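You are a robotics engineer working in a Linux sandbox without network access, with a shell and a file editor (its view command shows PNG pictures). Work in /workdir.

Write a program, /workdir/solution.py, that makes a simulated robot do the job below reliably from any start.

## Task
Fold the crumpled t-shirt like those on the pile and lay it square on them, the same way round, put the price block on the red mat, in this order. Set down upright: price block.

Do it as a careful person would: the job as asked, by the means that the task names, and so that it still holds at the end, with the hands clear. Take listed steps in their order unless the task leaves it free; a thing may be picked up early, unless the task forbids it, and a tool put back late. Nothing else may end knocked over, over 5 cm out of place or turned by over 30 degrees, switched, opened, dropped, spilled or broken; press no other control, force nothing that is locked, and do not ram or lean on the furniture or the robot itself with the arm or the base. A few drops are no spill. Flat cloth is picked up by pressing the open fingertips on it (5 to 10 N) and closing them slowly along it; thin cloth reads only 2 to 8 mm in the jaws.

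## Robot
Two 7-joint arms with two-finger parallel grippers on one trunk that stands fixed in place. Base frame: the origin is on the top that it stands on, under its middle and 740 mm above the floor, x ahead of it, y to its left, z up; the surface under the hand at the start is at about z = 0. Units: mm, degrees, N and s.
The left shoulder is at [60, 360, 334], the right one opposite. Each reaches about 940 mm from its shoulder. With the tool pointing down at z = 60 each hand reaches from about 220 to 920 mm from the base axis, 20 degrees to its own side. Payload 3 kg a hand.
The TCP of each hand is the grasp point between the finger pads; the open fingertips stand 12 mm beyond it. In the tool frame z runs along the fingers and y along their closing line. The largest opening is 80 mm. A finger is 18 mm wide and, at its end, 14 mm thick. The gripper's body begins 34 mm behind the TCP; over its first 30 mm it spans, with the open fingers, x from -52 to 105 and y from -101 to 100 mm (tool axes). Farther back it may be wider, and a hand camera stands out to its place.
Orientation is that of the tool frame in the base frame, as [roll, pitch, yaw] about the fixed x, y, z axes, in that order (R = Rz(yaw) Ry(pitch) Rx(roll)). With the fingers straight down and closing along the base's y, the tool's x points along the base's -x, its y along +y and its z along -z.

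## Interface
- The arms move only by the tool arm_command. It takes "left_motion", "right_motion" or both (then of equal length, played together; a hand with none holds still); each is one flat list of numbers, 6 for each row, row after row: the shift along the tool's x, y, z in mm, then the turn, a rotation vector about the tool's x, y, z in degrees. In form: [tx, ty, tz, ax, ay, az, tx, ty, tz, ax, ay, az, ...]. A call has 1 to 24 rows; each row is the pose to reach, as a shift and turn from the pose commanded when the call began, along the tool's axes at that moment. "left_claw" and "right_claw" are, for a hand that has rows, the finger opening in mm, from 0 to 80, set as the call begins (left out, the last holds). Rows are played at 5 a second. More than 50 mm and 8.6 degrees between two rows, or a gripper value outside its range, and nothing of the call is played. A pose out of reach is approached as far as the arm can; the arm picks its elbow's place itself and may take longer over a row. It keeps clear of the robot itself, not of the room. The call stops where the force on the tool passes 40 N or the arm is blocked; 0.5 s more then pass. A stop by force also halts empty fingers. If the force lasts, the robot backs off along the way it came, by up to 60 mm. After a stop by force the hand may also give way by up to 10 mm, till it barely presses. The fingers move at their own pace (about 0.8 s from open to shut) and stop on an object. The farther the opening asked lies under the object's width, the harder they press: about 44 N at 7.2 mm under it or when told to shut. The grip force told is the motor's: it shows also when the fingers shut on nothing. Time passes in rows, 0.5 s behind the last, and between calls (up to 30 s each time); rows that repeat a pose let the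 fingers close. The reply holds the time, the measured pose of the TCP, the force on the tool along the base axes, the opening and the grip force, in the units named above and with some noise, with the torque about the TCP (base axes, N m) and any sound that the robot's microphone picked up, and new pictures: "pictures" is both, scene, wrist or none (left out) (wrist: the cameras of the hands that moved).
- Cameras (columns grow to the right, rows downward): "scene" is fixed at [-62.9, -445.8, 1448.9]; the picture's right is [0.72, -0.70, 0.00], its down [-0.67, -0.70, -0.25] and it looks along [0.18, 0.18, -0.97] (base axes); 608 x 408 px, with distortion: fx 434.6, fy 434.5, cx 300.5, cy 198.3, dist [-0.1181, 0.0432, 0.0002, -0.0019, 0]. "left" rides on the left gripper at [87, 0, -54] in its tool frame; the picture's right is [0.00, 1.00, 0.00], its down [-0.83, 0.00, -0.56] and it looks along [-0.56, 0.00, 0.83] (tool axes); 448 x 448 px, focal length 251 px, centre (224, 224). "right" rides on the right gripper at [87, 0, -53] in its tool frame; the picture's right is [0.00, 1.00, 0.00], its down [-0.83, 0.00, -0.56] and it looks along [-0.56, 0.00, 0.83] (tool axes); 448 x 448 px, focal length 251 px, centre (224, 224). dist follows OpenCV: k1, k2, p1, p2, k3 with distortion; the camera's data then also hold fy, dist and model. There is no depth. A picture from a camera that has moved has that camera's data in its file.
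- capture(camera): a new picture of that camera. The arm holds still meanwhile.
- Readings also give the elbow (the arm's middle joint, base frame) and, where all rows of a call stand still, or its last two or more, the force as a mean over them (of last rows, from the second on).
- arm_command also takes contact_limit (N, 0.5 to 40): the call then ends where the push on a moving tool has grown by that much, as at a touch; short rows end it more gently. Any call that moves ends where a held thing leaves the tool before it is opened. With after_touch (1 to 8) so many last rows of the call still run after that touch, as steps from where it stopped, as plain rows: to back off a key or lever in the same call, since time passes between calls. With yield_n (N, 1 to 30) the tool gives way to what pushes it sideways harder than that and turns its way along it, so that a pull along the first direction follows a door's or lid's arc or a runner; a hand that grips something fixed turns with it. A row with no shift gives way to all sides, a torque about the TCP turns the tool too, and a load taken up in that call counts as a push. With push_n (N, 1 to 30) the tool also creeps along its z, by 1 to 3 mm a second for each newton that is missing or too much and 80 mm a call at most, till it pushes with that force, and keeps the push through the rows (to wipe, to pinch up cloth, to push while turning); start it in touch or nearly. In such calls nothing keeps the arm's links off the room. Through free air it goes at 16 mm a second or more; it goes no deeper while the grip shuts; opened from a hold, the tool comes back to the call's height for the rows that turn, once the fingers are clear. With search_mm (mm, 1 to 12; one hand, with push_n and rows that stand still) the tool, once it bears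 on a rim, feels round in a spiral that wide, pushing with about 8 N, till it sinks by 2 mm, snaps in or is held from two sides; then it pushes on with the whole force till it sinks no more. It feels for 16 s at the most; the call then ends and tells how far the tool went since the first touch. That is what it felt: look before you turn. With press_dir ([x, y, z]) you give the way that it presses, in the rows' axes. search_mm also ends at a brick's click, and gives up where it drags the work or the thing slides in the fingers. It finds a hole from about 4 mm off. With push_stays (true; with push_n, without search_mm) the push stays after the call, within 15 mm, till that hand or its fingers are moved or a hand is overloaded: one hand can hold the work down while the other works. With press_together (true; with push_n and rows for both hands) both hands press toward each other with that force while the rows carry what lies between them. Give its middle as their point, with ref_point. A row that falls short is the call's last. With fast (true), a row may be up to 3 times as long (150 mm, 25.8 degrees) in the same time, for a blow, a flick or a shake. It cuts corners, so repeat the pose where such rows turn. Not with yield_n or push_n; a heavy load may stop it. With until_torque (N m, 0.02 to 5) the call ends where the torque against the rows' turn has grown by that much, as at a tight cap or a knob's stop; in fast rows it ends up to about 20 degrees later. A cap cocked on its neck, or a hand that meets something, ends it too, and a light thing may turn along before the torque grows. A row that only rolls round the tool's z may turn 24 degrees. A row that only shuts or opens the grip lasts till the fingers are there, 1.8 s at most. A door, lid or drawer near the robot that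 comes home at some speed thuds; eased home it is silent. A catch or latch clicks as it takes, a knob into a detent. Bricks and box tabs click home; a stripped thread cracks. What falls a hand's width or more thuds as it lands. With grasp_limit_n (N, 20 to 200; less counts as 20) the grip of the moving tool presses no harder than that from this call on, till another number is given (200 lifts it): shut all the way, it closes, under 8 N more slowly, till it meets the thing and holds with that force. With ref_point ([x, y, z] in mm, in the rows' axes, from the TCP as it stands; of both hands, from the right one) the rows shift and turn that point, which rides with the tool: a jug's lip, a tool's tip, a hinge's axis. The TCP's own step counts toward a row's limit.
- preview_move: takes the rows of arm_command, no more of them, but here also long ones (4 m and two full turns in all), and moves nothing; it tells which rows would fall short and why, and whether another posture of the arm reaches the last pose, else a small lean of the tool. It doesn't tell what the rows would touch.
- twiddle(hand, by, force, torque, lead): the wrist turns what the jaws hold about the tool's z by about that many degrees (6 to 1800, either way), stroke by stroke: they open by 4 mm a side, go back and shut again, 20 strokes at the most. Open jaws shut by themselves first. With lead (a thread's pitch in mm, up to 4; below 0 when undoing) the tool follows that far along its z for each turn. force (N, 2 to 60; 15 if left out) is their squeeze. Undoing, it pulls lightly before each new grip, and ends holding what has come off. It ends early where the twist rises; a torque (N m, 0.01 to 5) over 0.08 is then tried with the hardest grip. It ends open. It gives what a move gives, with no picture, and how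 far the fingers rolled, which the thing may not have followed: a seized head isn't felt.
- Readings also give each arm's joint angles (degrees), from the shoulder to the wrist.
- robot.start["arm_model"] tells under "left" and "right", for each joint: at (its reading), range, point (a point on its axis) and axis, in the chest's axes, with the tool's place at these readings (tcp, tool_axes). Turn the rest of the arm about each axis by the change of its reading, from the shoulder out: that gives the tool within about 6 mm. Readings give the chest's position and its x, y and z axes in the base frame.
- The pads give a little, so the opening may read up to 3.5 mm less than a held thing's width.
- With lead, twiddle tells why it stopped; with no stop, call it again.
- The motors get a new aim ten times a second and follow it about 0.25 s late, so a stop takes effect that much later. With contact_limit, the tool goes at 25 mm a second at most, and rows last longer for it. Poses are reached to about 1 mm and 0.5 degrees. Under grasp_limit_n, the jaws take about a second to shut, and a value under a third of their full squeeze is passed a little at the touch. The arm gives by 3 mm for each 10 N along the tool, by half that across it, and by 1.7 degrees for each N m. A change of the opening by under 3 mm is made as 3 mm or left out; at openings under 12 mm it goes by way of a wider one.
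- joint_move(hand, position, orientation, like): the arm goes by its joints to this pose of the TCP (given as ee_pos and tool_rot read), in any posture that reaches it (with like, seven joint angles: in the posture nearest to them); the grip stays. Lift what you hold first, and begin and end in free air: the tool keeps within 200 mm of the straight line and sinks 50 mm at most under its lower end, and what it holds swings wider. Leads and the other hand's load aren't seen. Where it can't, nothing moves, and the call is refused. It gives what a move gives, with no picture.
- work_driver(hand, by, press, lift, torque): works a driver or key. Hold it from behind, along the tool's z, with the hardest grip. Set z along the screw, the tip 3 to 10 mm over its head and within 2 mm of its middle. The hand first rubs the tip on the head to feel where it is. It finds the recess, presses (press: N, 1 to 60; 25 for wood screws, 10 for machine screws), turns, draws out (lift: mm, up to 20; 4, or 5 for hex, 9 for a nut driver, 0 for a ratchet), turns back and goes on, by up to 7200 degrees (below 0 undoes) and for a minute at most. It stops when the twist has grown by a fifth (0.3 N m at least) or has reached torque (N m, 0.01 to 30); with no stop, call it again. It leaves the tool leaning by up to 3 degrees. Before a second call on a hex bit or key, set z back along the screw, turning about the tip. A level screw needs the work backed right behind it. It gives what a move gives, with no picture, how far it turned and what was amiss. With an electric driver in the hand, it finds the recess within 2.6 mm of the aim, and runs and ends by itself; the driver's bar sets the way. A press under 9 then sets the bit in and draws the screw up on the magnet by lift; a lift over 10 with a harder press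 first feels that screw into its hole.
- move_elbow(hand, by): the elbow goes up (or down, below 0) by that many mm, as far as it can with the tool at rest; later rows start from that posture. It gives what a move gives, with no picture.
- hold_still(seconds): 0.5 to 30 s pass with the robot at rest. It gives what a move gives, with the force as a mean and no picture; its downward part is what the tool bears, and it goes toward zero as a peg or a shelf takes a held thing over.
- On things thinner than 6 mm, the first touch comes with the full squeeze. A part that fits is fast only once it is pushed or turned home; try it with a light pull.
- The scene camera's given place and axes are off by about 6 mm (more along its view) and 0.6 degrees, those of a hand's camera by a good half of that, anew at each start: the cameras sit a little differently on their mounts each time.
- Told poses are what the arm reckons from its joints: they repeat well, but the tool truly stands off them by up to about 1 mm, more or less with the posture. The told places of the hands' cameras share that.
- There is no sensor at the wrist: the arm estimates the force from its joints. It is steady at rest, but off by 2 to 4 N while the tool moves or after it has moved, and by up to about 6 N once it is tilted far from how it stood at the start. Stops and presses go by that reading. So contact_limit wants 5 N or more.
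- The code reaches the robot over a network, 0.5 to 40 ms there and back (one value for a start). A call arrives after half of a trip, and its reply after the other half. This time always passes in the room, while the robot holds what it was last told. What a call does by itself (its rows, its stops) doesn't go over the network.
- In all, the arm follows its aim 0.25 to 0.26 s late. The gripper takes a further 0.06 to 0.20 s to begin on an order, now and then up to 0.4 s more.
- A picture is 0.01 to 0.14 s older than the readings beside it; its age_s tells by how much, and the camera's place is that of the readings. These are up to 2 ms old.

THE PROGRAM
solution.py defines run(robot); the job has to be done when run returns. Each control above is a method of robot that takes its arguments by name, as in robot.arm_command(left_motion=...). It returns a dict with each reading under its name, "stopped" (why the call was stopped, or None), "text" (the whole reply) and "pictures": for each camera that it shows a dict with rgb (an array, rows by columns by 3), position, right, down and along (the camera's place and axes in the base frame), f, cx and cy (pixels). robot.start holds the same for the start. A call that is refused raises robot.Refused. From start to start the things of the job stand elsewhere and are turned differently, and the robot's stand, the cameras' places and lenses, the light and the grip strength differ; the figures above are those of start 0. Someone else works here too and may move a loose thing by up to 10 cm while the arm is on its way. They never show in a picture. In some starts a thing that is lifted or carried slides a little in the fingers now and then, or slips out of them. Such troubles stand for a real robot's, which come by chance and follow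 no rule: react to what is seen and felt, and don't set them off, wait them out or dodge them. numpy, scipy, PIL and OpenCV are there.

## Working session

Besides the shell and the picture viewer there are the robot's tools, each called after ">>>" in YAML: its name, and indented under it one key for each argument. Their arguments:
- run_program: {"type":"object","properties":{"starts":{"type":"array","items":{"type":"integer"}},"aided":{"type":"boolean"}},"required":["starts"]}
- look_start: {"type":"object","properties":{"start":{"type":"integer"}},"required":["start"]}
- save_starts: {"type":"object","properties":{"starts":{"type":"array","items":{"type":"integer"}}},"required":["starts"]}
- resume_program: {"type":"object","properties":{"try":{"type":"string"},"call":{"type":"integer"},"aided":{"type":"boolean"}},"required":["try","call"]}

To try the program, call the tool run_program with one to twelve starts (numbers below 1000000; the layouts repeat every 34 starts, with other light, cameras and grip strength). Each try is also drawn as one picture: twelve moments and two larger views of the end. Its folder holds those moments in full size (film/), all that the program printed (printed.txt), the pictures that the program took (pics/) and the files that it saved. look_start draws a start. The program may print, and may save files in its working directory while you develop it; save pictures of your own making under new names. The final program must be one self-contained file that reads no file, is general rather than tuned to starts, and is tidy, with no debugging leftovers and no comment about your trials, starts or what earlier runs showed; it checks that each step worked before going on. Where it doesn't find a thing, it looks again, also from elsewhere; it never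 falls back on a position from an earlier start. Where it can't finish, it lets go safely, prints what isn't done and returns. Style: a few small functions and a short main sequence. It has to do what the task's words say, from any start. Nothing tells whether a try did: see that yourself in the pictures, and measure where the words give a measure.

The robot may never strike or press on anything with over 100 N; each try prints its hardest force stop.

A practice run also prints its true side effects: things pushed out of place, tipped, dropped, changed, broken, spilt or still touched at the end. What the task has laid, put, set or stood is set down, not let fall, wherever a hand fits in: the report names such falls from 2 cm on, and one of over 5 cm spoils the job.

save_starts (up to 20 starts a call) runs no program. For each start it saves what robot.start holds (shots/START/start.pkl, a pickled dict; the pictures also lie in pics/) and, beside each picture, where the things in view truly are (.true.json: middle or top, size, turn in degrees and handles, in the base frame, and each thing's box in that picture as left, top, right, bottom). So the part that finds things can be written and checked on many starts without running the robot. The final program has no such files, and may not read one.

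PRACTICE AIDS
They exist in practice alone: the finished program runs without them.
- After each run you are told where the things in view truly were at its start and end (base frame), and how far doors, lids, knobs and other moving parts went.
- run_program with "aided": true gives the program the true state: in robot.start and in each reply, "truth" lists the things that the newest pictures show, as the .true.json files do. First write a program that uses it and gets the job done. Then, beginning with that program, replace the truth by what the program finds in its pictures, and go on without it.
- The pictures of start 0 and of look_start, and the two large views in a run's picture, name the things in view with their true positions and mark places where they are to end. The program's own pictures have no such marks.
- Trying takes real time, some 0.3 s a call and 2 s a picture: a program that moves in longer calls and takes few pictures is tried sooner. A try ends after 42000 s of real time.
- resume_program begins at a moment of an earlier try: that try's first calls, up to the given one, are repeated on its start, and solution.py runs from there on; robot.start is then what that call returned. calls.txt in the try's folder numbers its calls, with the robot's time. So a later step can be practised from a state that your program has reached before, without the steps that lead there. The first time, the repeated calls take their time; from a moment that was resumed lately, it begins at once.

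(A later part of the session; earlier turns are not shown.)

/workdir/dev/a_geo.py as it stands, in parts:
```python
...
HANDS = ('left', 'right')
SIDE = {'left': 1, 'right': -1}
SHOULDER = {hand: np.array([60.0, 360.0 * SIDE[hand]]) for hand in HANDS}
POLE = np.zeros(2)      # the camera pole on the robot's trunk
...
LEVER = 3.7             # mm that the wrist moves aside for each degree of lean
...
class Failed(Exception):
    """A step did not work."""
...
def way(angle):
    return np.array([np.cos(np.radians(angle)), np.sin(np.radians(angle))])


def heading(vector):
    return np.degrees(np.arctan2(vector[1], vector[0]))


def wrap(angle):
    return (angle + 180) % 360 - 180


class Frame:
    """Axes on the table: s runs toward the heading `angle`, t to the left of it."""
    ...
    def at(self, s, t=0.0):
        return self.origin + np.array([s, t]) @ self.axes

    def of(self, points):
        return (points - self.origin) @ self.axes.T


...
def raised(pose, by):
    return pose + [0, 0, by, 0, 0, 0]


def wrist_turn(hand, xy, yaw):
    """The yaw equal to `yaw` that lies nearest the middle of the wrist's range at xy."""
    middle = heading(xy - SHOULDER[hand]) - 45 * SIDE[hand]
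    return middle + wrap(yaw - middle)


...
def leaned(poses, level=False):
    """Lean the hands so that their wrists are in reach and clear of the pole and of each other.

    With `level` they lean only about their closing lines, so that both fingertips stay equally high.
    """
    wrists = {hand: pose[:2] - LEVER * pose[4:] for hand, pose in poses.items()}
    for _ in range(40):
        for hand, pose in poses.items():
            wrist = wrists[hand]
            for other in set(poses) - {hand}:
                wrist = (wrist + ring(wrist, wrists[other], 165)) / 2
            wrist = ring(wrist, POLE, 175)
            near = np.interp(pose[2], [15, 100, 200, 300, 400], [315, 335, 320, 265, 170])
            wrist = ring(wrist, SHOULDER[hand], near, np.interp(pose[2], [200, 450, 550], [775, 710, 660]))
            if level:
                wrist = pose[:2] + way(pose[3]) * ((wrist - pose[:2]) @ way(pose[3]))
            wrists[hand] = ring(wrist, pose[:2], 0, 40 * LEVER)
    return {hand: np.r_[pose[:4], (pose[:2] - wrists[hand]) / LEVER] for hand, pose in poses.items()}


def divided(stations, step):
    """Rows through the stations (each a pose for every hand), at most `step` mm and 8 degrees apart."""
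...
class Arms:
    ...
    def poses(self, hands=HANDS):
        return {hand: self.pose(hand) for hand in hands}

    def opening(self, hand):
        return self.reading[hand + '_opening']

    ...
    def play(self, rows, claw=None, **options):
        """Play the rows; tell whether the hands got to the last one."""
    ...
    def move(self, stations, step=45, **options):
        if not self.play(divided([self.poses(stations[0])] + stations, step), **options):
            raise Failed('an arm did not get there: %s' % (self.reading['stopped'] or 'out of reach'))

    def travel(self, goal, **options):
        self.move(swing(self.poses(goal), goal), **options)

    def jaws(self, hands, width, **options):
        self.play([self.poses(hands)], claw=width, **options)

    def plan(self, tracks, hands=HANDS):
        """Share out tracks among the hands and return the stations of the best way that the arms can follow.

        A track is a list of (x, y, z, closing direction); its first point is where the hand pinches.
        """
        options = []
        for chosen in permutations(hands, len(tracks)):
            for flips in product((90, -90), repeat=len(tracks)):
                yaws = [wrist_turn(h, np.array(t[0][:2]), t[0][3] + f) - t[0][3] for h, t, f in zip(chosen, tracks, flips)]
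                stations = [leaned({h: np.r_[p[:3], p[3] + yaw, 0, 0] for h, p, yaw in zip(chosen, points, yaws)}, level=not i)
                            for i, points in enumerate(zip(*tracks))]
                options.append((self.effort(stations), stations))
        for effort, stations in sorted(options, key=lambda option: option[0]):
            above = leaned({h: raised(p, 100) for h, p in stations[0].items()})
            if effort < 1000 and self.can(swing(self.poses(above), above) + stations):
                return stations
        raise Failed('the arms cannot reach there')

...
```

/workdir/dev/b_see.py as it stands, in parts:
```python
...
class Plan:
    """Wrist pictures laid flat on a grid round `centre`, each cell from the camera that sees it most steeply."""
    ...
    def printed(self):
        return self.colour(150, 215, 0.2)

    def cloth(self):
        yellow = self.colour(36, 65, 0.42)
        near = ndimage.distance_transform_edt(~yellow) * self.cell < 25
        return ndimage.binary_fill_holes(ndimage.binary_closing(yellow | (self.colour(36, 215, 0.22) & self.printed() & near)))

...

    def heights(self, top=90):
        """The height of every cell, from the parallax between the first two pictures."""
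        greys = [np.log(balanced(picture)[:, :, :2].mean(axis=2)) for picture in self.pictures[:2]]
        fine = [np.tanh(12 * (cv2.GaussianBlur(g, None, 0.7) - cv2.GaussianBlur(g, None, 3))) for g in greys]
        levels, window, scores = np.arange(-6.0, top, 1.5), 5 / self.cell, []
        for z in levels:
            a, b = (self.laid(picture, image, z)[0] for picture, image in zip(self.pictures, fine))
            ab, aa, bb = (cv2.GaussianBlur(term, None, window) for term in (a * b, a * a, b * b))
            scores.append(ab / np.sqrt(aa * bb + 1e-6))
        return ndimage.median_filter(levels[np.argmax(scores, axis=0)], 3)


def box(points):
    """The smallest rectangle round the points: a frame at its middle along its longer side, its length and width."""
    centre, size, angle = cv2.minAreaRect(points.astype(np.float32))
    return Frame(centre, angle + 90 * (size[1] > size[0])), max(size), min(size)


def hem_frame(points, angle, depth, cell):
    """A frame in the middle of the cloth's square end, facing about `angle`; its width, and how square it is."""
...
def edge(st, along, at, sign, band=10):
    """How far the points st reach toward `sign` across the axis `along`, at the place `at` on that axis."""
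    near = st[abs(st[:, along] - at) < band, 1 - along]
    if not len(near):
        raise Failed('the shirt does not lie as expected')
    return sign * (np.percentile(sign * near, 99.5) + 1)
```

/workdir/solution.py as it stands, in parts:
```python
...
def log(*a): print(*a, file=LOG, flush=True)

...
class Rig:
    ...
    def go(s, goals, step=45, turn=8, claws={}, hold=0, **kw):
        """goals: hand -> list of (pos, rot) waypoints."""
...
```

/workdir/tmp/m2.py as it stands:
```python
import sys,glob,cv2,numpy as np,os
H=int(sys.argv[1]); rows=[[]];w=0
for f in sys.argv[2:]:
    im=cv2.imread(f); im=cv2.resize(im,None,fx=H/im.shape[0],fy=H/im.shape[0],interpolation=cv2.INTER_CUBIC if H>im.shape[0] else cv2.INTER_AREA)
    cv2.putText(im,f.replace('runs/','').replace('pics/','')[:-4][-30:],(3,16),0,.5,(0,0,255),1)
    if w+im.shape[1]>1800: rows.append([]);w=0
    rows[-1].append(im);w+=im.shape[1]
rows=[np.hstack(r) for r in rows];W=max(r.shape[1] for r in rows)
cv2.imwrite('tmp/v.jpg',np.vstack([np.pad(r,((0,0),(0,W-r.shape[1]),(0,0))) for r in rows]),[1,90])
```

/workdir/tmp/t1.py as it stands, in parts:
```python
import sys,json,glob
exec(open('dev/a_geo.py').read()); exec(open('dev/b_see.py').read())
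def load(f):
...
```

View /workdir/runs/010_start14/film.png

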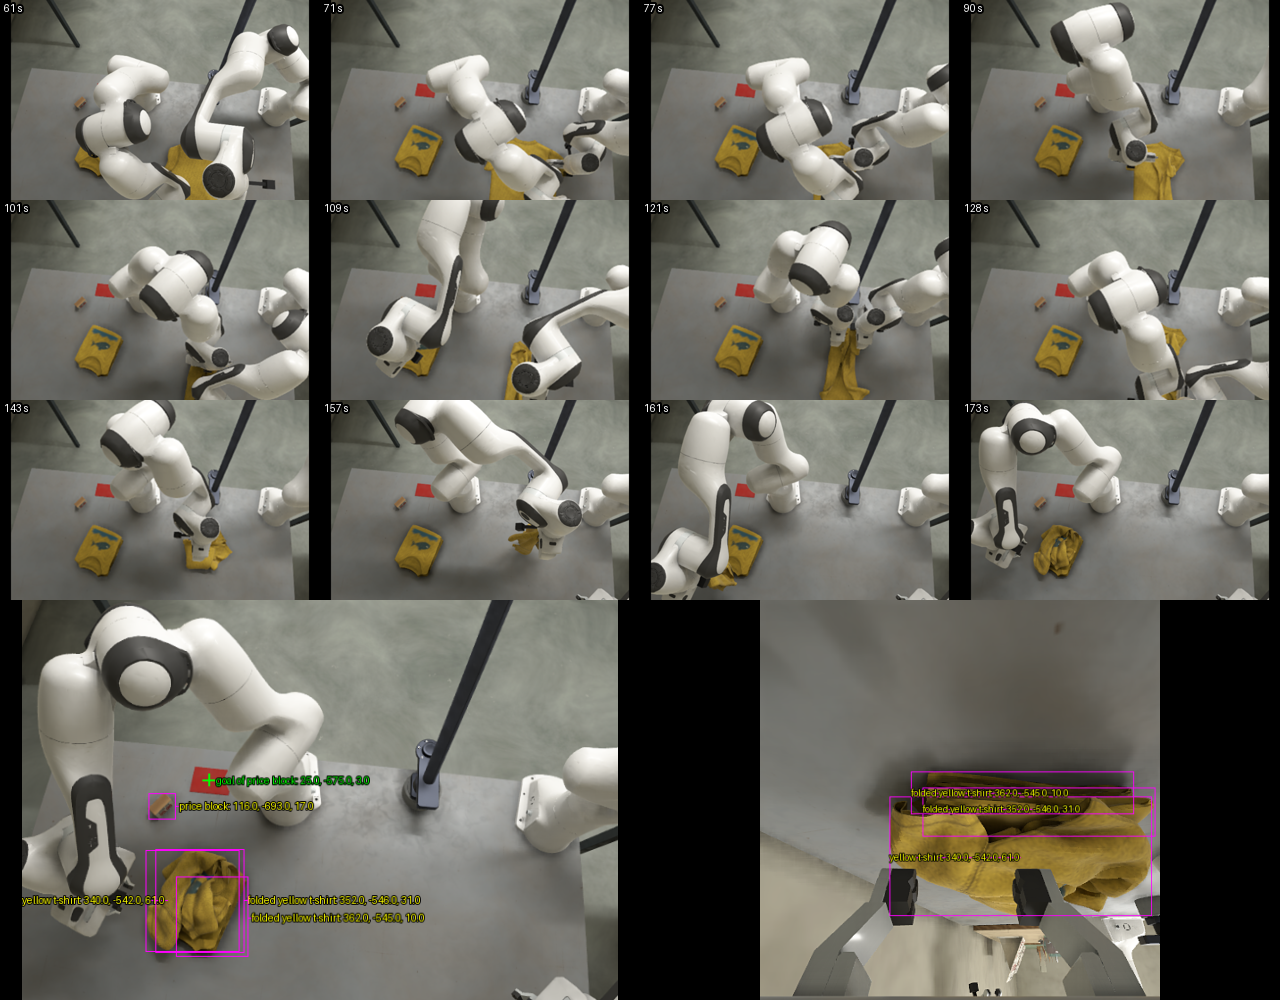

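```bash
cd /workdir; python3 tmp/m2.py 620 runs/009_start14/pics/079_left.png runs/010_start14/pics/106_right.png runs/010_start14/pics/113_right.png runs/010_start14/pics/116_left.png runs/010_start14/pics/117_right.png runs/010_start14/pics/126_right.png
```

```text
(no output)
```

View /workdir/tmp/v.jpg

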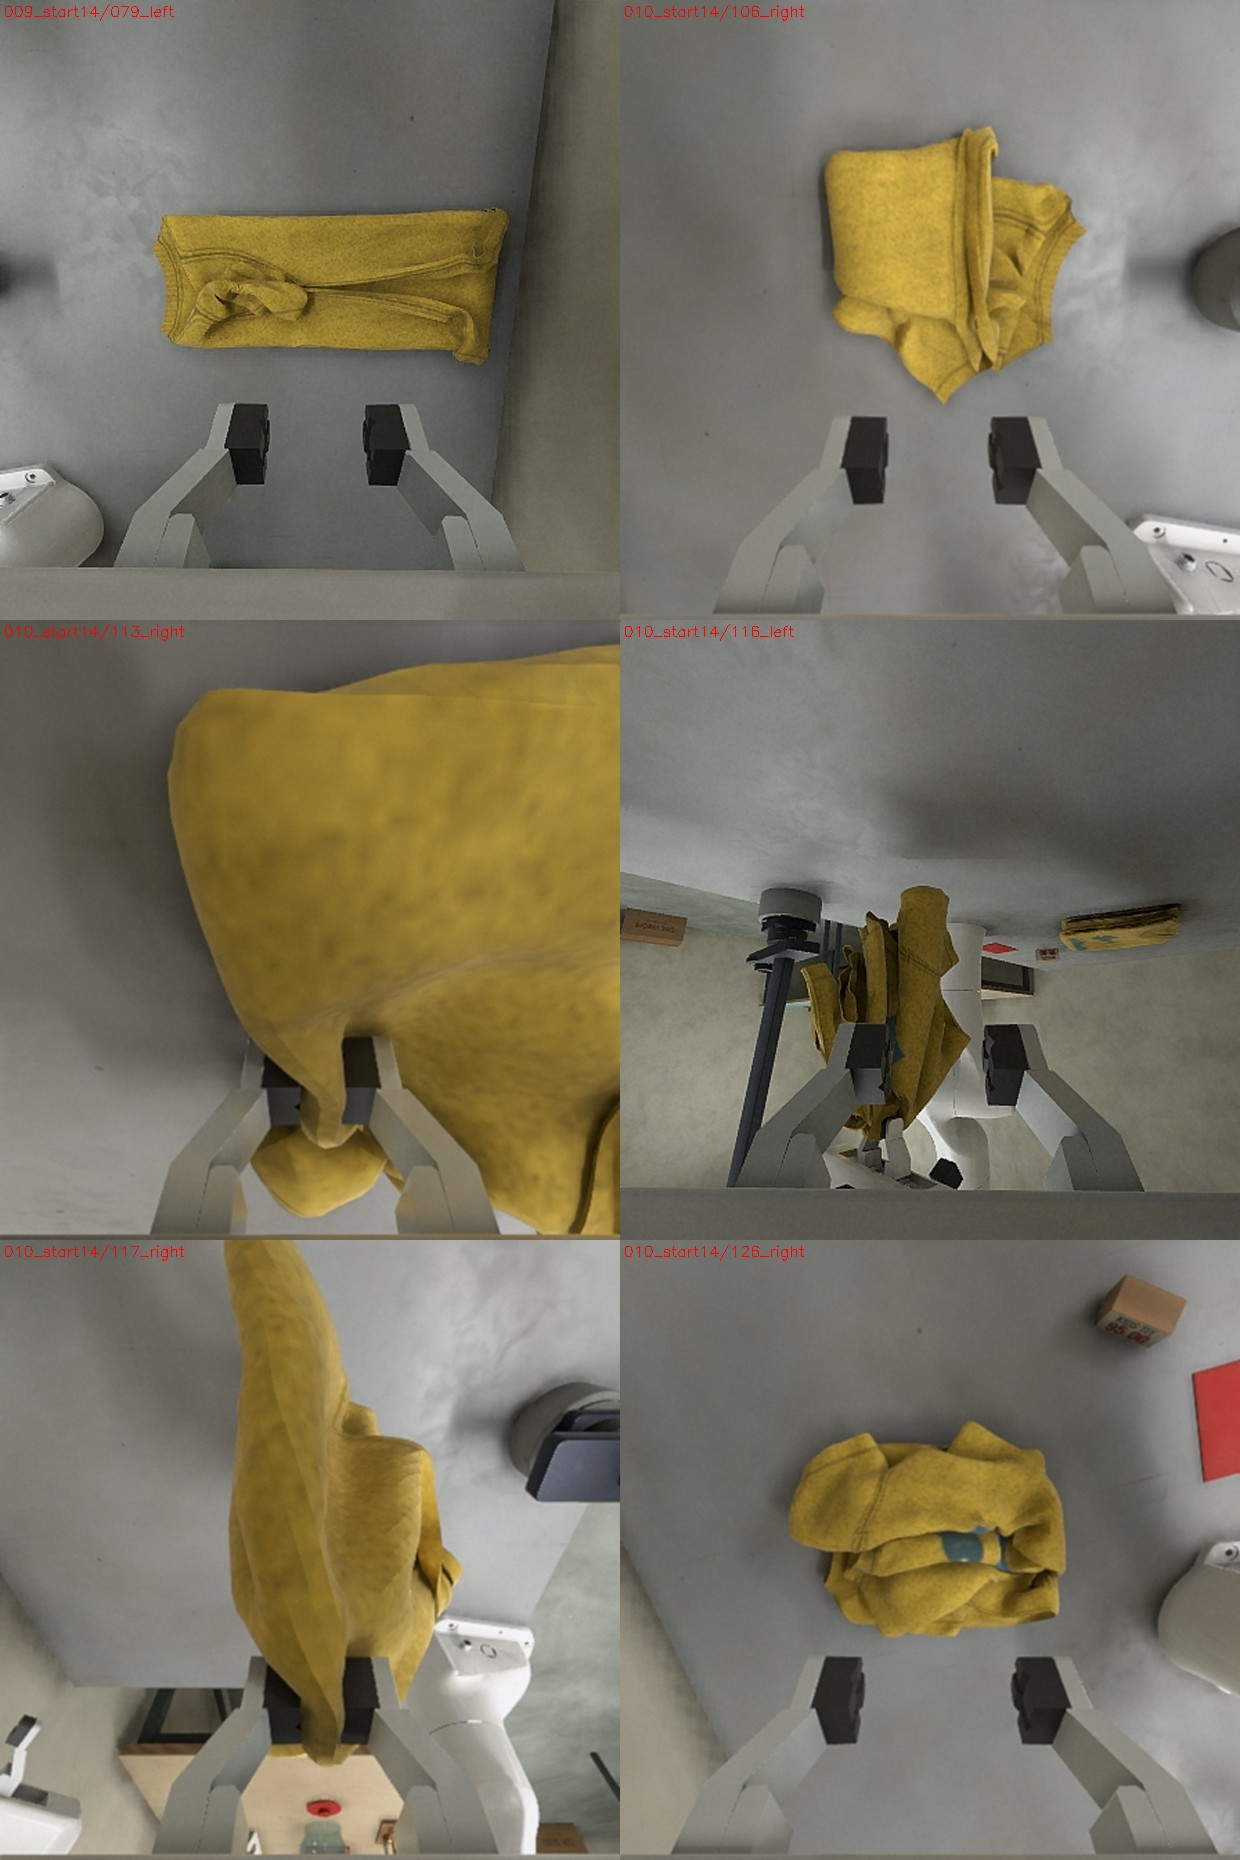

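```bash
cd /workdir; python3 - <<'E'
s=open('dev/a_geo.py').read()
s=s.replace('''    With `level` they lean only about their closing lines, so that both fingertips stay equally high.
    """
    wrists = {hand: pose[:2] - LEVER * pose[4:] for hand, pose in poses.items()}
''','''    With `level` no lean along a closing line is added, so that both fingertips still reach the table.
    """
    wrists = {hand: pose[:2] - LEVER * pose[4:] for hand, pose in poses.items()}
''')
s=s.replace('''                wrist = pose[:2] + way(pose[3]) * ((wrist - pose[:2]) @ way(pose[3]))
''','''                closing = way(pose[3] + 90)
                aside, asked = (wrist - pose[:2]) @ closing, -LEVER * pose[4:] @ closing
                wrist = wrist + closing * (np.clip(aside, min(asked, 0), max(asked, 0)) - aside)
''')
s=s.replace('''        A track is a list of (x, y, z, closing direction); its first point is where the hand pinches.
''','''        A track is a list of (x, y, z, closing direction, lean toward it); the hand pinches at its first point.
''')
s=s.replace('''                stations = [leaned({h: np.r_[p[:3], p[3] + yaw, 0, 0] for h, p, yaw in zip(chosen, points, yaws)}, level=not i)
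                            for i, points in enumerate(zip(*tracks))]
''','''                stations = [leaned({h: np.r_[p[:3], p[3] + yaw, p[4] * way(p[3])] for h, p, yaw in zip(chosen, points, yaws)},
                                   level=not i) for i, points in enumerate(zip(*tracks))]
''')
open('dev/a_geo.py','w').write(s)
E
cat > dev/c_steps.py <<'E'


# ---------------------------------------------------------------- looking round

def rest(hand):
    return np.array([330, 640 * SIDE[hand], 480, -90 * SIDE[hand], 0, 15 * SIDE[hand]], float)


def shots(arms, hands=HANDS):
    return [arms.robot.capture(camera=hand)['pictures'][hand] for hand in hands]


def look(arms, centre, apart=150, z=400):
    """A picture from each hand of the table round `centre`."""
    arms.travel(leaned({h: np.r_[centre + [0, apart * SIDE[h]], z, -90 * SIDE[h], 0, 8 * SIDE[h]] for h in HANDS}))
    return shots(arms)


def overhead(arms, centre, z=290):
    """Two pictures from side by side, straight above `centre`, by the nearer hand."""
    hand, other = HANDS if centre[1] > 0 else HANDS[::-1]
    out = heading(way(heading(centre - SHOULDER[hand])) + way(heading(centre - POLE)))
    pictures = []
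    for side in (-40, 40):
        xy = Frame(centre, out).at(34, side)
        arms.travel({**leaned({hand: np.r_[xy, z, wrist_turn(hand, xy, out), -16 * way(out)]}), other: rest(other)})
        pictures += shots(arms, [hand])
    return pictures


def survey(arms):
    """A coarse plan of all the table."""
    arms.travel({hand: rest(hand) for hand in HANDS}, claw=60)
    return Plan(shots(arms) + look(arms, np.array([330, 0]), 230, 450), (260, 0), (360, 920), cell=4, z=20)


class Folded(Frame):
    """A folded shirt: a frame at its middle that faces its collar, its length, width and the height of its top."""

    def __init__(self, plan, mask, top):
        frame, self.length, self.width = box(plan.xy[mask])
        marks = plan.xy[mask & plan.printed()]
        if len(marks) * plan.cell ** 2 < 500:
            raise Failed('no print shows on the folded shirt')
        super().__init__(frame.origin, wrap(frame.angle + 180 * (frame.of(marks.mean(axis=0))[0] > 0)))
        self.top = top

    def covers(self, points, margin):
        return np.all(abs(self.of(points)) < np.array([self.length, self.width]) / 2 + margin, axis=-1)


def measure_folded(arms, centre):
    pictures = overhead(arms, centre, 330)
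    plan = Plan(pictures, centre, 190, z=40)
    top = np.median(plan.heights(110)[plan.nearest(plan.cloth(), centre, 15000)])
    plan = Plan(pictures, centre, 190, z=top - 8)
    return Folded(plan, plan.nearest(plan.cloth(), centre, 15000), top)


def find_shirts(arms):
    """The pile, and the middle of the loose shirt."""
    plan = survey(arms)
    blobs = plan.blobs(plan.cloth(), 15000)
    if len(blobs) < 2:
        raise Failed('the pile and the shirt are not both in sight')
    blobs.sort(key=lambda blob: -(blob & plan.printed()).sum() * (blob.sum() * plan.cell ** 2 / np.prod(box(plan.xy[blob])[1:])) ** 4)
    return measure_folded(arms, plan.xy[blobs[0]].mean(axis=0)), plan.xy[max(blobs[1:], key=np.sum)].mean(axis=0)


def outline(arms, bench, pile):
    """The points of the table that the shirt covers."""
    plan = Plan(look(arms, bench.at(200)), bench.at(200), 380)
    return plan.xy[plan.nearest(plan.cloth() & ~pile.covers(plan.xy, 25), bench.at(200), 15000)]


# ---------------------------------------------------------------- handling cloth

def point(xy, z, closing, tilt=0):
    return np.r_[xy, z, closing, tilt]


def pinch(arms, station, width, shift=None):
    """Press the open fingertips on the cloth and close them; the hands move by `shift` meanwhile."""
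    hands = list(station)
    idle = {hand: rest(hand) for hand in HANDS if hand not in hands}
    arms.travel({**leaned({h: raised(pose, 100) for h, pose in station.items()}), **idle}, claw=width)
    arms.move([{h: raised(pose, by) for h, pose in station.items()} for by in (55, 20, 6, 0)])
    arms.play([station] * 3, push_n=6)
    start = arms.poses(hands)
    shut = {h: pose + np.r_[np.zeros(2) if shift is None else shift, 0, 0, 0, 0] for h, pose in start.items()}
    arms.play(divided([start, shut], 12) + [shut] * 2, claw=0)
    check_hold(arms, hands)


def check_hold(arms, hands):
    if min(arms.opening(hand) for hand in hands) < 1.2:
        raise Failed('the cloth is not in the jaws')


def release(arms, hands, width):
    start = arms.poses(hands)
    above = leaned({h: raised(pose, 100) for h, pose in start.items()})
    arms.play([start] * 2 + divided([start, above], 35), claw=width)


def lead(arms, tracks, width, step=45, slide=True, release_to=None):
    """Pinch the cloth at the tracks' first points, take it along them and let go."""
    stations = arms.plan(tracks)
    shift = way(tracks[0][0][3]) * width / 2 * slide
    pinch(arms, stations[0], width, shift)
    arms.move(stations[1:], step)
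    check_hold(arms, stations[0])
    release(arms, stations[0], release_to or width)


def turn_over(start, end, inward, heights, apex, tilts=(0, 0)):
    """A track that takes an edge from `start` over to `end`."""
    return [point(start + (end - start) * (1 - np.cos(np.pi * k)) / 2, np.interp(k, (0, 1), heights) + apex * np.sin(np.pi * k),
                  inward, np.interp(k, (0, 1), tilts)) for k in np.linspace(0, 1, 7)[1:]]


# ---------------------------------------------------------------- the shirt

# Places to fold at: each frame stands at the hem's middle and faces the collar.
BENCHES = [Frame((595, 0), 180), Frame((58, 0), 0), Frame((205, -290), 30), Frame((205, 290), -30)]


def choose_bench(pile):
    """The first bench that the pile leaves free, and where the folded shirt will face as the pile does."""
    return min(BENCHES, key=lambda bench: (abs(bench.of(pile.origin)[1]) < 280, abs(wrap(bench.angle - pile.angle)) < 90))


def across(sleeves, bench):
    """The sleeves in the order left, right of the bench, and the heading square to the line between them."""
    left, right = sorted(sleeves, key=lambda sleeve: -bench.of(sleeve)[1])
    return left, right, bench.angle + wrap(heading(left - right) - 90 - bench.angle)


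def bring_heap(arms, heap, sleeves, bench):
    """Take the whole heap and slide it so that its sleeves lie across the bench."""
    left, right, angle = across(sleeves, bench)
    goal = Frame(bench.at(250), bench.angle).at(*Frame((left + right) / 2, angle).of(heap))
    stations = arms.plan([[point(heap, 30, angle), point(heap, 36, angle), point(goal, 36, bench.angle)]])
    idle = {hand: rest(hand) for hand in HANDS if hand not in stations[0]}
    arms.travel({**leaned({h: raised(pose, 110) for h, pose in stations[0].items()}), **idle}, claw=80)
    arms.move(stations[:1], 30)
    arms.jaws(stations[0], 0)
    check_hold(arms, stations[0])
    arms.move(stations[1:])
    release(arms, stations[0], 80)
    return goal


def open_out(arms, sleeves, bench):
    """Hang the shirt by its sleeves, pull it wide and lay it down hem first."""
    left, right, angle = across(sleeves, bench)

    def hang(side, span, places):
        return [point(bench.at(s, side * min(span, most)), z, bench.angle) for s, z, most in places]

    lay = [(140, 305, 300), (180, 265, 300), (310, 110, 300), (315, 60, 200)]
    stations = arms.plan([[point(sleeve, 20, angle), point(sleeve, 150, angle)]
                          + hang(side, 235, [(170, 420, 200), (125, 330, 300)] + lay) for sleeve, side in ((left, 1), (right, -1))])
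    hands = list(stations[0])
    pinch(arms, stations[0], 60)
    arms.move(stations[1:4])
    outward = {h: np.r_[side * way(bench.angle + 90), 0, 0, 0, 0] for h, side in zip(hands, (1, -1))}
    arms.play([{h: pose + outward[h] * by for h, pose in stations[3].items()} for by in range(10, 61, 10)], contact_limit=7)
    check_hold(arms, hands)
    slack = norm(np.subtract(*(arms.pose(hand)[:2] for hand in hands))) / 2 - 235 - 12
    arms.move([leaned({h: pose + outward[h] * slack for h, pose in station.items()}) for station in stations[3:]])
    release(arms, hands, 60)


def lay_flat(arms, points, bench):
    """Hang the shirt by its hem and lay it down collar first, its hem at the bench's origin."""
    hem, width, fill = hem_frame(points, bench.angle, 80, 2)
    log('hem', hem.origin.round(), hem.angle, round(width), round(fill, 3))
    lay = [(470, 430), (435, 402), (330, 330), (90, 90), (45, 48), (25, 26)]
    tracks = [[point(hem.at(7, t), 20, hem.angle), point(hem.at(24, t), 250, hem.angle), point(hem.at(24, t), 460, hem.angle)]
              + [point(bench.at(s, t), z, bench.angle) for s, z in lay] for t in (width / 2 - 18, 18 - width / 2)]
    stations = arms.plan(tracks)
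    for pose in [pose for station in stations[-2:] for pose in station.values()]:
        pose[2] += 0.45 * norm(pose[4:])
    pinch(arms, stations[0], 34, 17 * way(hem.angle))
    arms.move(stations[1:4])
    arms.move(stations[3:])
    check_hold(arms, stations[0])
    release(arms, stations[0], 34)


def fold_side(arms, points, hem, side, line):
    """Fold one side of the shirt in, about the line t = `line` of the hem's frame."""
    st = hem.of(points)
    sleeve = max(range(230, int(st[:, 0].max()) - 40, 6), key=lambda s: side * edge(st, 0, s, side, 14) + 0.05 * s)
    inward, tracks = hem.angle - 90 * side, []
    for s in (42, sleeve):
        grip = edge(st, 0, s, side) - 24 * side
        start, end = hem.at(s, grip), hem.at(s, 2 * line - grip + 12 * side)
        log('  grip', s, round(grip), round(line))
        tracks.append([point(hem.at(s, grip + 18 * side), 21, inward)]
                      + turn_over(start, end, inward, (18, 28), 0.75 * abs(grip - line)))
    lead(arms, tracks, 36, 30, release_to=30)


def fold_half(arms, points, bench, length):
    """Fold the collar end over onto the hem."""
    hem, width, fill = hem_frame(points, bench.angle, 300, 2)
    st = hem.of(points)
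    tips = np.percentile(st[:, 0], 99.9)
    room = 110 * (norm(hem.origin - POLE) < 400)
    landing = room + tips - 2 * length + 58 + 52
    log('strip', hem.origin.round(), hem.angle, round(width), round(fill, 3), round(tips), round(landing))
    tracks = []
    for side in (1, -1):
        t = edge(st, 0, tips - 58, side) - 16 * side
        start, end = hem.at(tips - 58 + room, t), hem.at(landing, t)
        tracks.append([point(hem.at(tips - 28, t), 26, hem.angle + 180, 8), point(start, 26, hem.angle + 180)]
                      + turn_over(start, end, hem.angle + 180, (26, 42), 125))
    lead(arms, tracks, 60, 35, release_to=44)


def fold_shirt(arms, bench, pile):
    points = outline(arms, bench, pile)
    hem, width, fill = hem_frame(points, bench.angle, 200, 2)
    log('flat', hem.origin.round(), hem.angle, round(width), round(fill, 3), hem.of(points)[:, 0].max().round())
    half = (pile.width - 16) / 2
    fold_side(arms, points, hem, 1, half)
    points = outline(arms, bench, pile)
    hem, rest_width, fill = hem_frame(points, bench.angle, 200, 2)
    log('one side', hem.origin.round(), hem.angle, round(rest_width), round(fill, 3))
    fold_side(arms, points, hem, -1, (width - rest_width) / 2 - half)
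    fold_half(arms, outline(arms, bench, pile), bench, pile.length - 8)
E
python3 - <<'E'
s=open('/workdir/dev/b_see.py').read()
s=s.replace('''    def heights(self, top=90):''','''    def nearest(self, mask, place, least):
        """The part of the mask, of at least `least` square mm, whose middle is nearest to `place`."""
        parts = self.blobs(mask, least)
        if not parts:
            raise Failed('it is not where it was seen before')
        return min(parts, key=lambda part: norm(self.xy[part].mean(axis=0) - place))

    def heights(self, top=90):''')
open('/workdir/dev/b_see.py','w').write(s)
E
```

```text
(no output)
```

```bash
cd /workdir; python3 - <<'E'
s=open('dev/c_steps.py').read()
s=s.replace('''    arms.play([station] * 3, push_n=6)
''','''    arms.play([station] * int(max(pose[2] for pose in station.values()) / 6), push_n=6)
''')
s+='''

def stack(arms, packet, pile):
    """Pinch the folded shirt's far side, slide it round the arm's foot and draw it up onto the pile."""
    side = -np.sign(pile.of(packet.origin)[1])
    shoulder = SHOULDER['left' if pile.origin[1] > 0 else 'right']
    ends = [frame.origin - shoulder for frame in (packet, pile)]
    grip, track = side * (packet.width / 2 - 48), []
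    for part in np.linspace(0, 1, 13)[1:]:
        radius, angle = ((1 - part) * f(ends[0]) + part * f(ends[1]) for f in (norm, heading))
        middle = shoulder + radius * way(angle)
        middle[0] = min(middle[0], max(280, (1 - part) * packet.origin[0] + part * pile.origin[0]))
        frame = Frame(middle, packet.angle + part * wrap(pile.angle - packet.angle))
        z = np.interp(norm(middle - pile.origin), [0, 60, 230, 330], [pile.top + 32, pile.top + 65, pile.top + 70, 45])
        track.append(point(frame.at(0, grip), z, frame.angle - 90 * side, 12))
    lead(arms, [[point(packet.at(0, grip + 30 * side), 42, packet.angle - 90 * side, 12)] + track], 60, 35)
'''
open('dev/c_steps.py','w').write(s)
E
cat > dev/h_log.py <<'E'


# ---------------------------------------------------------------- harness
import time, pickle, json
LOG = open('log.txt', 'w')
def log(*a): print(*a, file=LOG, flush=True)
class Spy:
    def __init__(s, robot):
        s.r = robot; s.start = robot.start; s.Refused = robot.Refused; s.t0 = time.time(); s.n = 0; s.truth = {}
        s.note(robot.start)
        if 'left_ee_pos' not in s.start: s.start = s.hold_still(seconds=0.5)
    def note(s, rep):
        for t in rep.get('truth') or []:
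            s.truth[t['name'] + (str(int(t['centre'][2] > 20)) if 'folded' in t['name'] else '')] = t
    def __getattr__(s, name):
        def call(**kw):
            rep = getattr(s.r, name)(**kw); s.n += 1; s.note(rep)
            if name == 'preview_move': log(s.n, 'preview', rep['text'][:300].replace('\n', ' | '))
            elif name == 'capture':
                t = [t for t in rep.get('truth') or [] if t['name'] == 'yellow t-shirt']
                log(s.n, 'shot', kw['camera'], [(np.array(k['own_corners']).astype(int).tolist(), k['neck'], k['lies_open'], k['top_z']) for k in t])
            else:
                rows = max([len(v) // 6 for k, v in kw.items() if 'motion' in k] + [0])
                log(s.n, name[:3], rows, ','.join(k for k in kw if 'motion' not in k and 'claw' not in k), 't=%.1f' % rep['time_s'], 'real=%.0f' % (time.time() - s.t0), (rep.get('stopped') or '')[:70],
                    *['%s%s F%s o%s' % (h[0], np.round(rep[h + '_ee_pos']).astype(int), np.round(rep[h + '_contact_force']).astype(int), rep[h + '_opening']) for h in HANDS])
                extra = [l for l in rep['text'].split('\n') if not l.startswith(('left_', 'right_', 'chest', 'time_s', 'stopped', 'left joints', 'right joints', 'stops so far'))]
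                if extra: log('    ', str(extra)[:300])
            return rep
        return call
def true_sleeves(t):
    z = lambda p: complex(p[0], p[1])
    a, b = z(t['own_corners'][2]), z(t['own_corners'][3]); A, B = complex(137, -206), complex(145, -22)
    return [np.array([w.real, w.imag]) for w in (a + (w - A) * (b - a) / (B - A) for w in (complex(120, -8), complex(128, -212)))]
def show(f): return '%s %.1f' % (f.origin.round(), f.angle) + (' %.0fx%.0f top %.0f' % (f.length, f.width, f.top) if hasattr(f, 'top') else '')
E
cat > dev/r1.py <<'E'
def run(robot):
    robot = Spy(robot); arms = Arms(robot)
    pile, heap = find_shirts(arms)
    bench = choose_bench(pile)
    log('pile', show(pile), 'heap', heap.round(), 'bench', show(bench), {k: (v.get('centre'), v.get('yaw')) for k, v in robot.truth.items()})
    overhead(arms, heap)
    heap = bring_heap(arms, heap, true_sleeves(robot.truth['yellow t-shirt']), bench)
    overhead(arms, heap)
    open_out(arms, true_sleeves(robot.truth['yellow t-shirt']), bench)
    lay_flat(arms, outline(arms, bench, pile), bench)
    fold_shirt(arms, bench, pile)
    points = outline(arms, bench, pile)
    packet = measure_folded(arms, points.mean(axis=0))
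    log('packet', show(packet))
    stack(arms, packet, pile)
    overhead(arms, pile.origin, 330)
    overhead(arms, np.array(robot.truth['price block']['centre'][:2]), 200)
E
cat > dev/mk.sh <<'E'
#!/bin/sh
# mk.sh runfile : builds solution.py for practice
cd /workdir; cat dev/a_geo.py dev/b_see.py dev/c_steps.py dev/h_log.py "$@" > solution.py; python3 -m py_compile solution.py
E
chmod +x dev/mk.sh
cat > dev/r0.py <<'E'
def shirt_shape(frame, b=160, sleeve=195, sides=(None, None), L=415):
    s, t = np.meshgrid(np.arange(0, L, 2.), np.arange(-260, 260, 2.), indexing='ij')
    lim = np.where(s < 250, b, np.interp(s, [250, 300, 370, L], [b, sleeve, b, 57]))
    m = abs(t) < lim
    if sides[0]: m &= t < sides[0]
    if sides[1]: m &= t > sides[1]
    return frame.origin + np.stack([s[m], t[m]], -1) @ frame.axes
def run(robot):
    global pinch, release, check_hold
    robot = Spy(robot); arms = Arms(robot)
    pile, heap = find_shirts(arms)
    bench = choose_bench(pile)
    log('pile', show(pile), 'heap', heap.round(), 'bench', show(bench), {k: (v.get('centre'), v.get('yaw')) for k, v in robot.truth.items()})
    overhead(arms, heap)
    sleeves = true_sleeves(robot.truth['yellow t-shirt'])
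    class Done(Exception): pass
    plan = arms.plan
    def dry(tracks):
        st = plan(tracks)
        for k in (0, len(st) // 2, -1): log('     ', {h: p.round().astype(int).tolist() for h, p in st[k].items()})
        raise Done
    arms.plan = dry
    def attempt(name, f, *a):
        log('==', name)
        try: f(*a)
        except Done: pass
        except Failed as e: log('FAILED', name, e); print('FAILED', name)
    attempt('heap', bring_heap, arms, heap, sleeves, bench)
    overhead(arms, bench.at(175, -45))
    attempt('open', open_out, arms, [bench.at(250, 102), bench.at(250, -102)], bench)
    look(arms, bench.at(200))
    attempt('flat', lay_flat, arms, shirt_shape(Frame(bench.at(160), bench.angle), L=200), bench)
    attempt('side1', fold_side, arms, shirt_shape(bench), bench, 1, 87)
    attempt('side2', fold_side, arms, shirt_shape(bench, sides=(90, None)), bench, -1, -87)
    attempt('half', fold_half, arms, shirt_shape(bench, sides=(90, -90)), bench, 221)
    packet = Frame(bench.at(80 + 110 * (norm(bench.origin) < 400)), wrap(bench.angle + 180)); packet.width = 185
    overhead(arms, packet.origin, 330)
    attempt('stack', stack, arms, packet, pile)
    overhead(arms, np.array(robot.truth['price block']['centre'][:2]), 200)
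E
dev/mk.sh dev/r0.py
```

```text
(no output)
```

>>> run_program:
  starts: [4,2,9]
  aided: true

```text
start 4: the program ran to its end; ended at 49 s after 43 calls; force stops 0; side effects: none; picture: runs/012_start4/film.png
truly, at the start (base frame, mm): yellow t-shirt middle [188.0, -71.0, 28.0], its own corners (two of the hem, then the upper outer ends) [[123.0, -59.0, 2.0], [161.0, -143.0, 2.0], [194.0, -167.0, 1.0], [136.0, 7.0, 1.0]], the middle of its top edge [289.0, -81.0, 2.0], 20% lying open; price block middle [10.0, -755.0, 17.0], turned 105.0 degrees; red mat top [25.0, -575.0, 3.0], turned -90.0 degrees; folded yellow t-shirt middle [250.0, -614.0, 31.0], turned -68.0 degrees; folded yellow t-shirt middle [258.0, -606.0, 10.0], turned -71.0 degrees
truly, at the end (base frame, mm): yellow t-shirt middle [188.0, -71.0, 28.0], its own corners (two of the hem, then the upper outer ends) [[123.0, -59.0, 2.0], [161.0, -143.0, 2.0], [194.0, -167.0, 1.0], [136.0, 7.0, 1.0]], the middle of its top edge [289.0, -81.0, 2.0], 20% lying open; price block middle [10.0, -755.0, 17.0], turned 105.0 degrees; folded yellow t-shirt middle [250.0, -614.0, 31.0], turned -68.0 degrees; folded yellow t-shirt middle [258.0, -606.0, 10.0], turned -71.0 degrees

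start 2: the program ran to its end; ended at 47 s after 46 calls; force stops 0; side effects: none; picture: runs/012_start2/film.png
truly, at the start (base frame, mm): yellow t-shirt middle [143.0, 95.0, 28.0], its own corners (two of the hem, then the upper outer ends) [[208.0, 103.0, 2.0], [148.0, 172.0, 2.0], [109.0, 186.0, 1.0], [215.0, 36.0, 1.0]], the middle of its top edge [43.0, 75.0, 2.0], 21% lying open; price block middle [382.0, 768.0, 17.0], turned 27.0 degrees; red mat top [375.0, 575.0, 3.0], turned 90.0 degrees; folded yellow t-shirt middle [61.0, 572.0, 31.0], turned 77.0 degrees; folded yellow t-shirt middle [51.0, 573.0, 10.0], turned 74.0 degrees
truly, at the end (base frame, mm): yellow t-shirt middle [143.0, 95.0, 28.0], its own corners (two of the hem, then the upper outer ends) [[208.0, 103.0, 2.0], [148.0, 172.0, 2.0], [109.0, 186.0, 1.0], [215.0, 36.0, 1.0]], the middle of its top edge [43.0, 75.0, 2.0], 21% lying open; price block middle [382.0, 768.0, 17.0], turned 27.0 degrees; red mat top [375.0, 575.0, 3.0], turned 90.0 degrees; folded yellow t-shirt middle [61.0, 572.0, 31.0], turned 77.0 degrees; folded yellow t-shirt middle [51.0, 573.0, 10.0], turned 74.0 degrees
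FAILED stack

start 9: the program ran to its end; ended at 40 s after 46 calls; force stops 0; side effects: none; picture: runs/012_start9/film.png
truly, at the start (base frame, mm): yellow t-shirt middle [288.0, -385.0, 28.0], its own corners (two of the hem, then the upper outer ends) [[343.0, -421.0, 2.0], [342.0, -329.0, 2.0], [321.0, -294.0, 1.0], [306.0, -477.0, 1.0]], the middle of its top edge [199.0, -336.0, 2.0], 21% lying open; price block middle [453.0, 296.0, 17.0], turned 5.0 degrees; red mat top [425.0, 125.0, 3.0], turned 90.0 degrees
truly, at the end (base frame, mm): yellow t-shirt middle [288.0, -385.0, 28.0], its own corners (two of the hem, then the upper outer ends) [[343.0, -421.0, 2.0], [342.0, -329.0, 2.0], [321.0, -294.0, 1.0], [306.0, -477.0, 1.0]], the middle of its top edge [199.0, -336.0, 2.0], 21% lying open; price block middle [453.0, 296.0, 17.0], turned 5.0 degrees; red mat top [425.0, 125.0, 3.0], turned 90.0 degrees; folded yellow t-shirt middle [229.0, 92.0, 31.0], turned 68.0 degrees; folded yellow t-shirt middle [220.0, 88.0, 10.0], turned 65.0 degrees
FAILED side2
```

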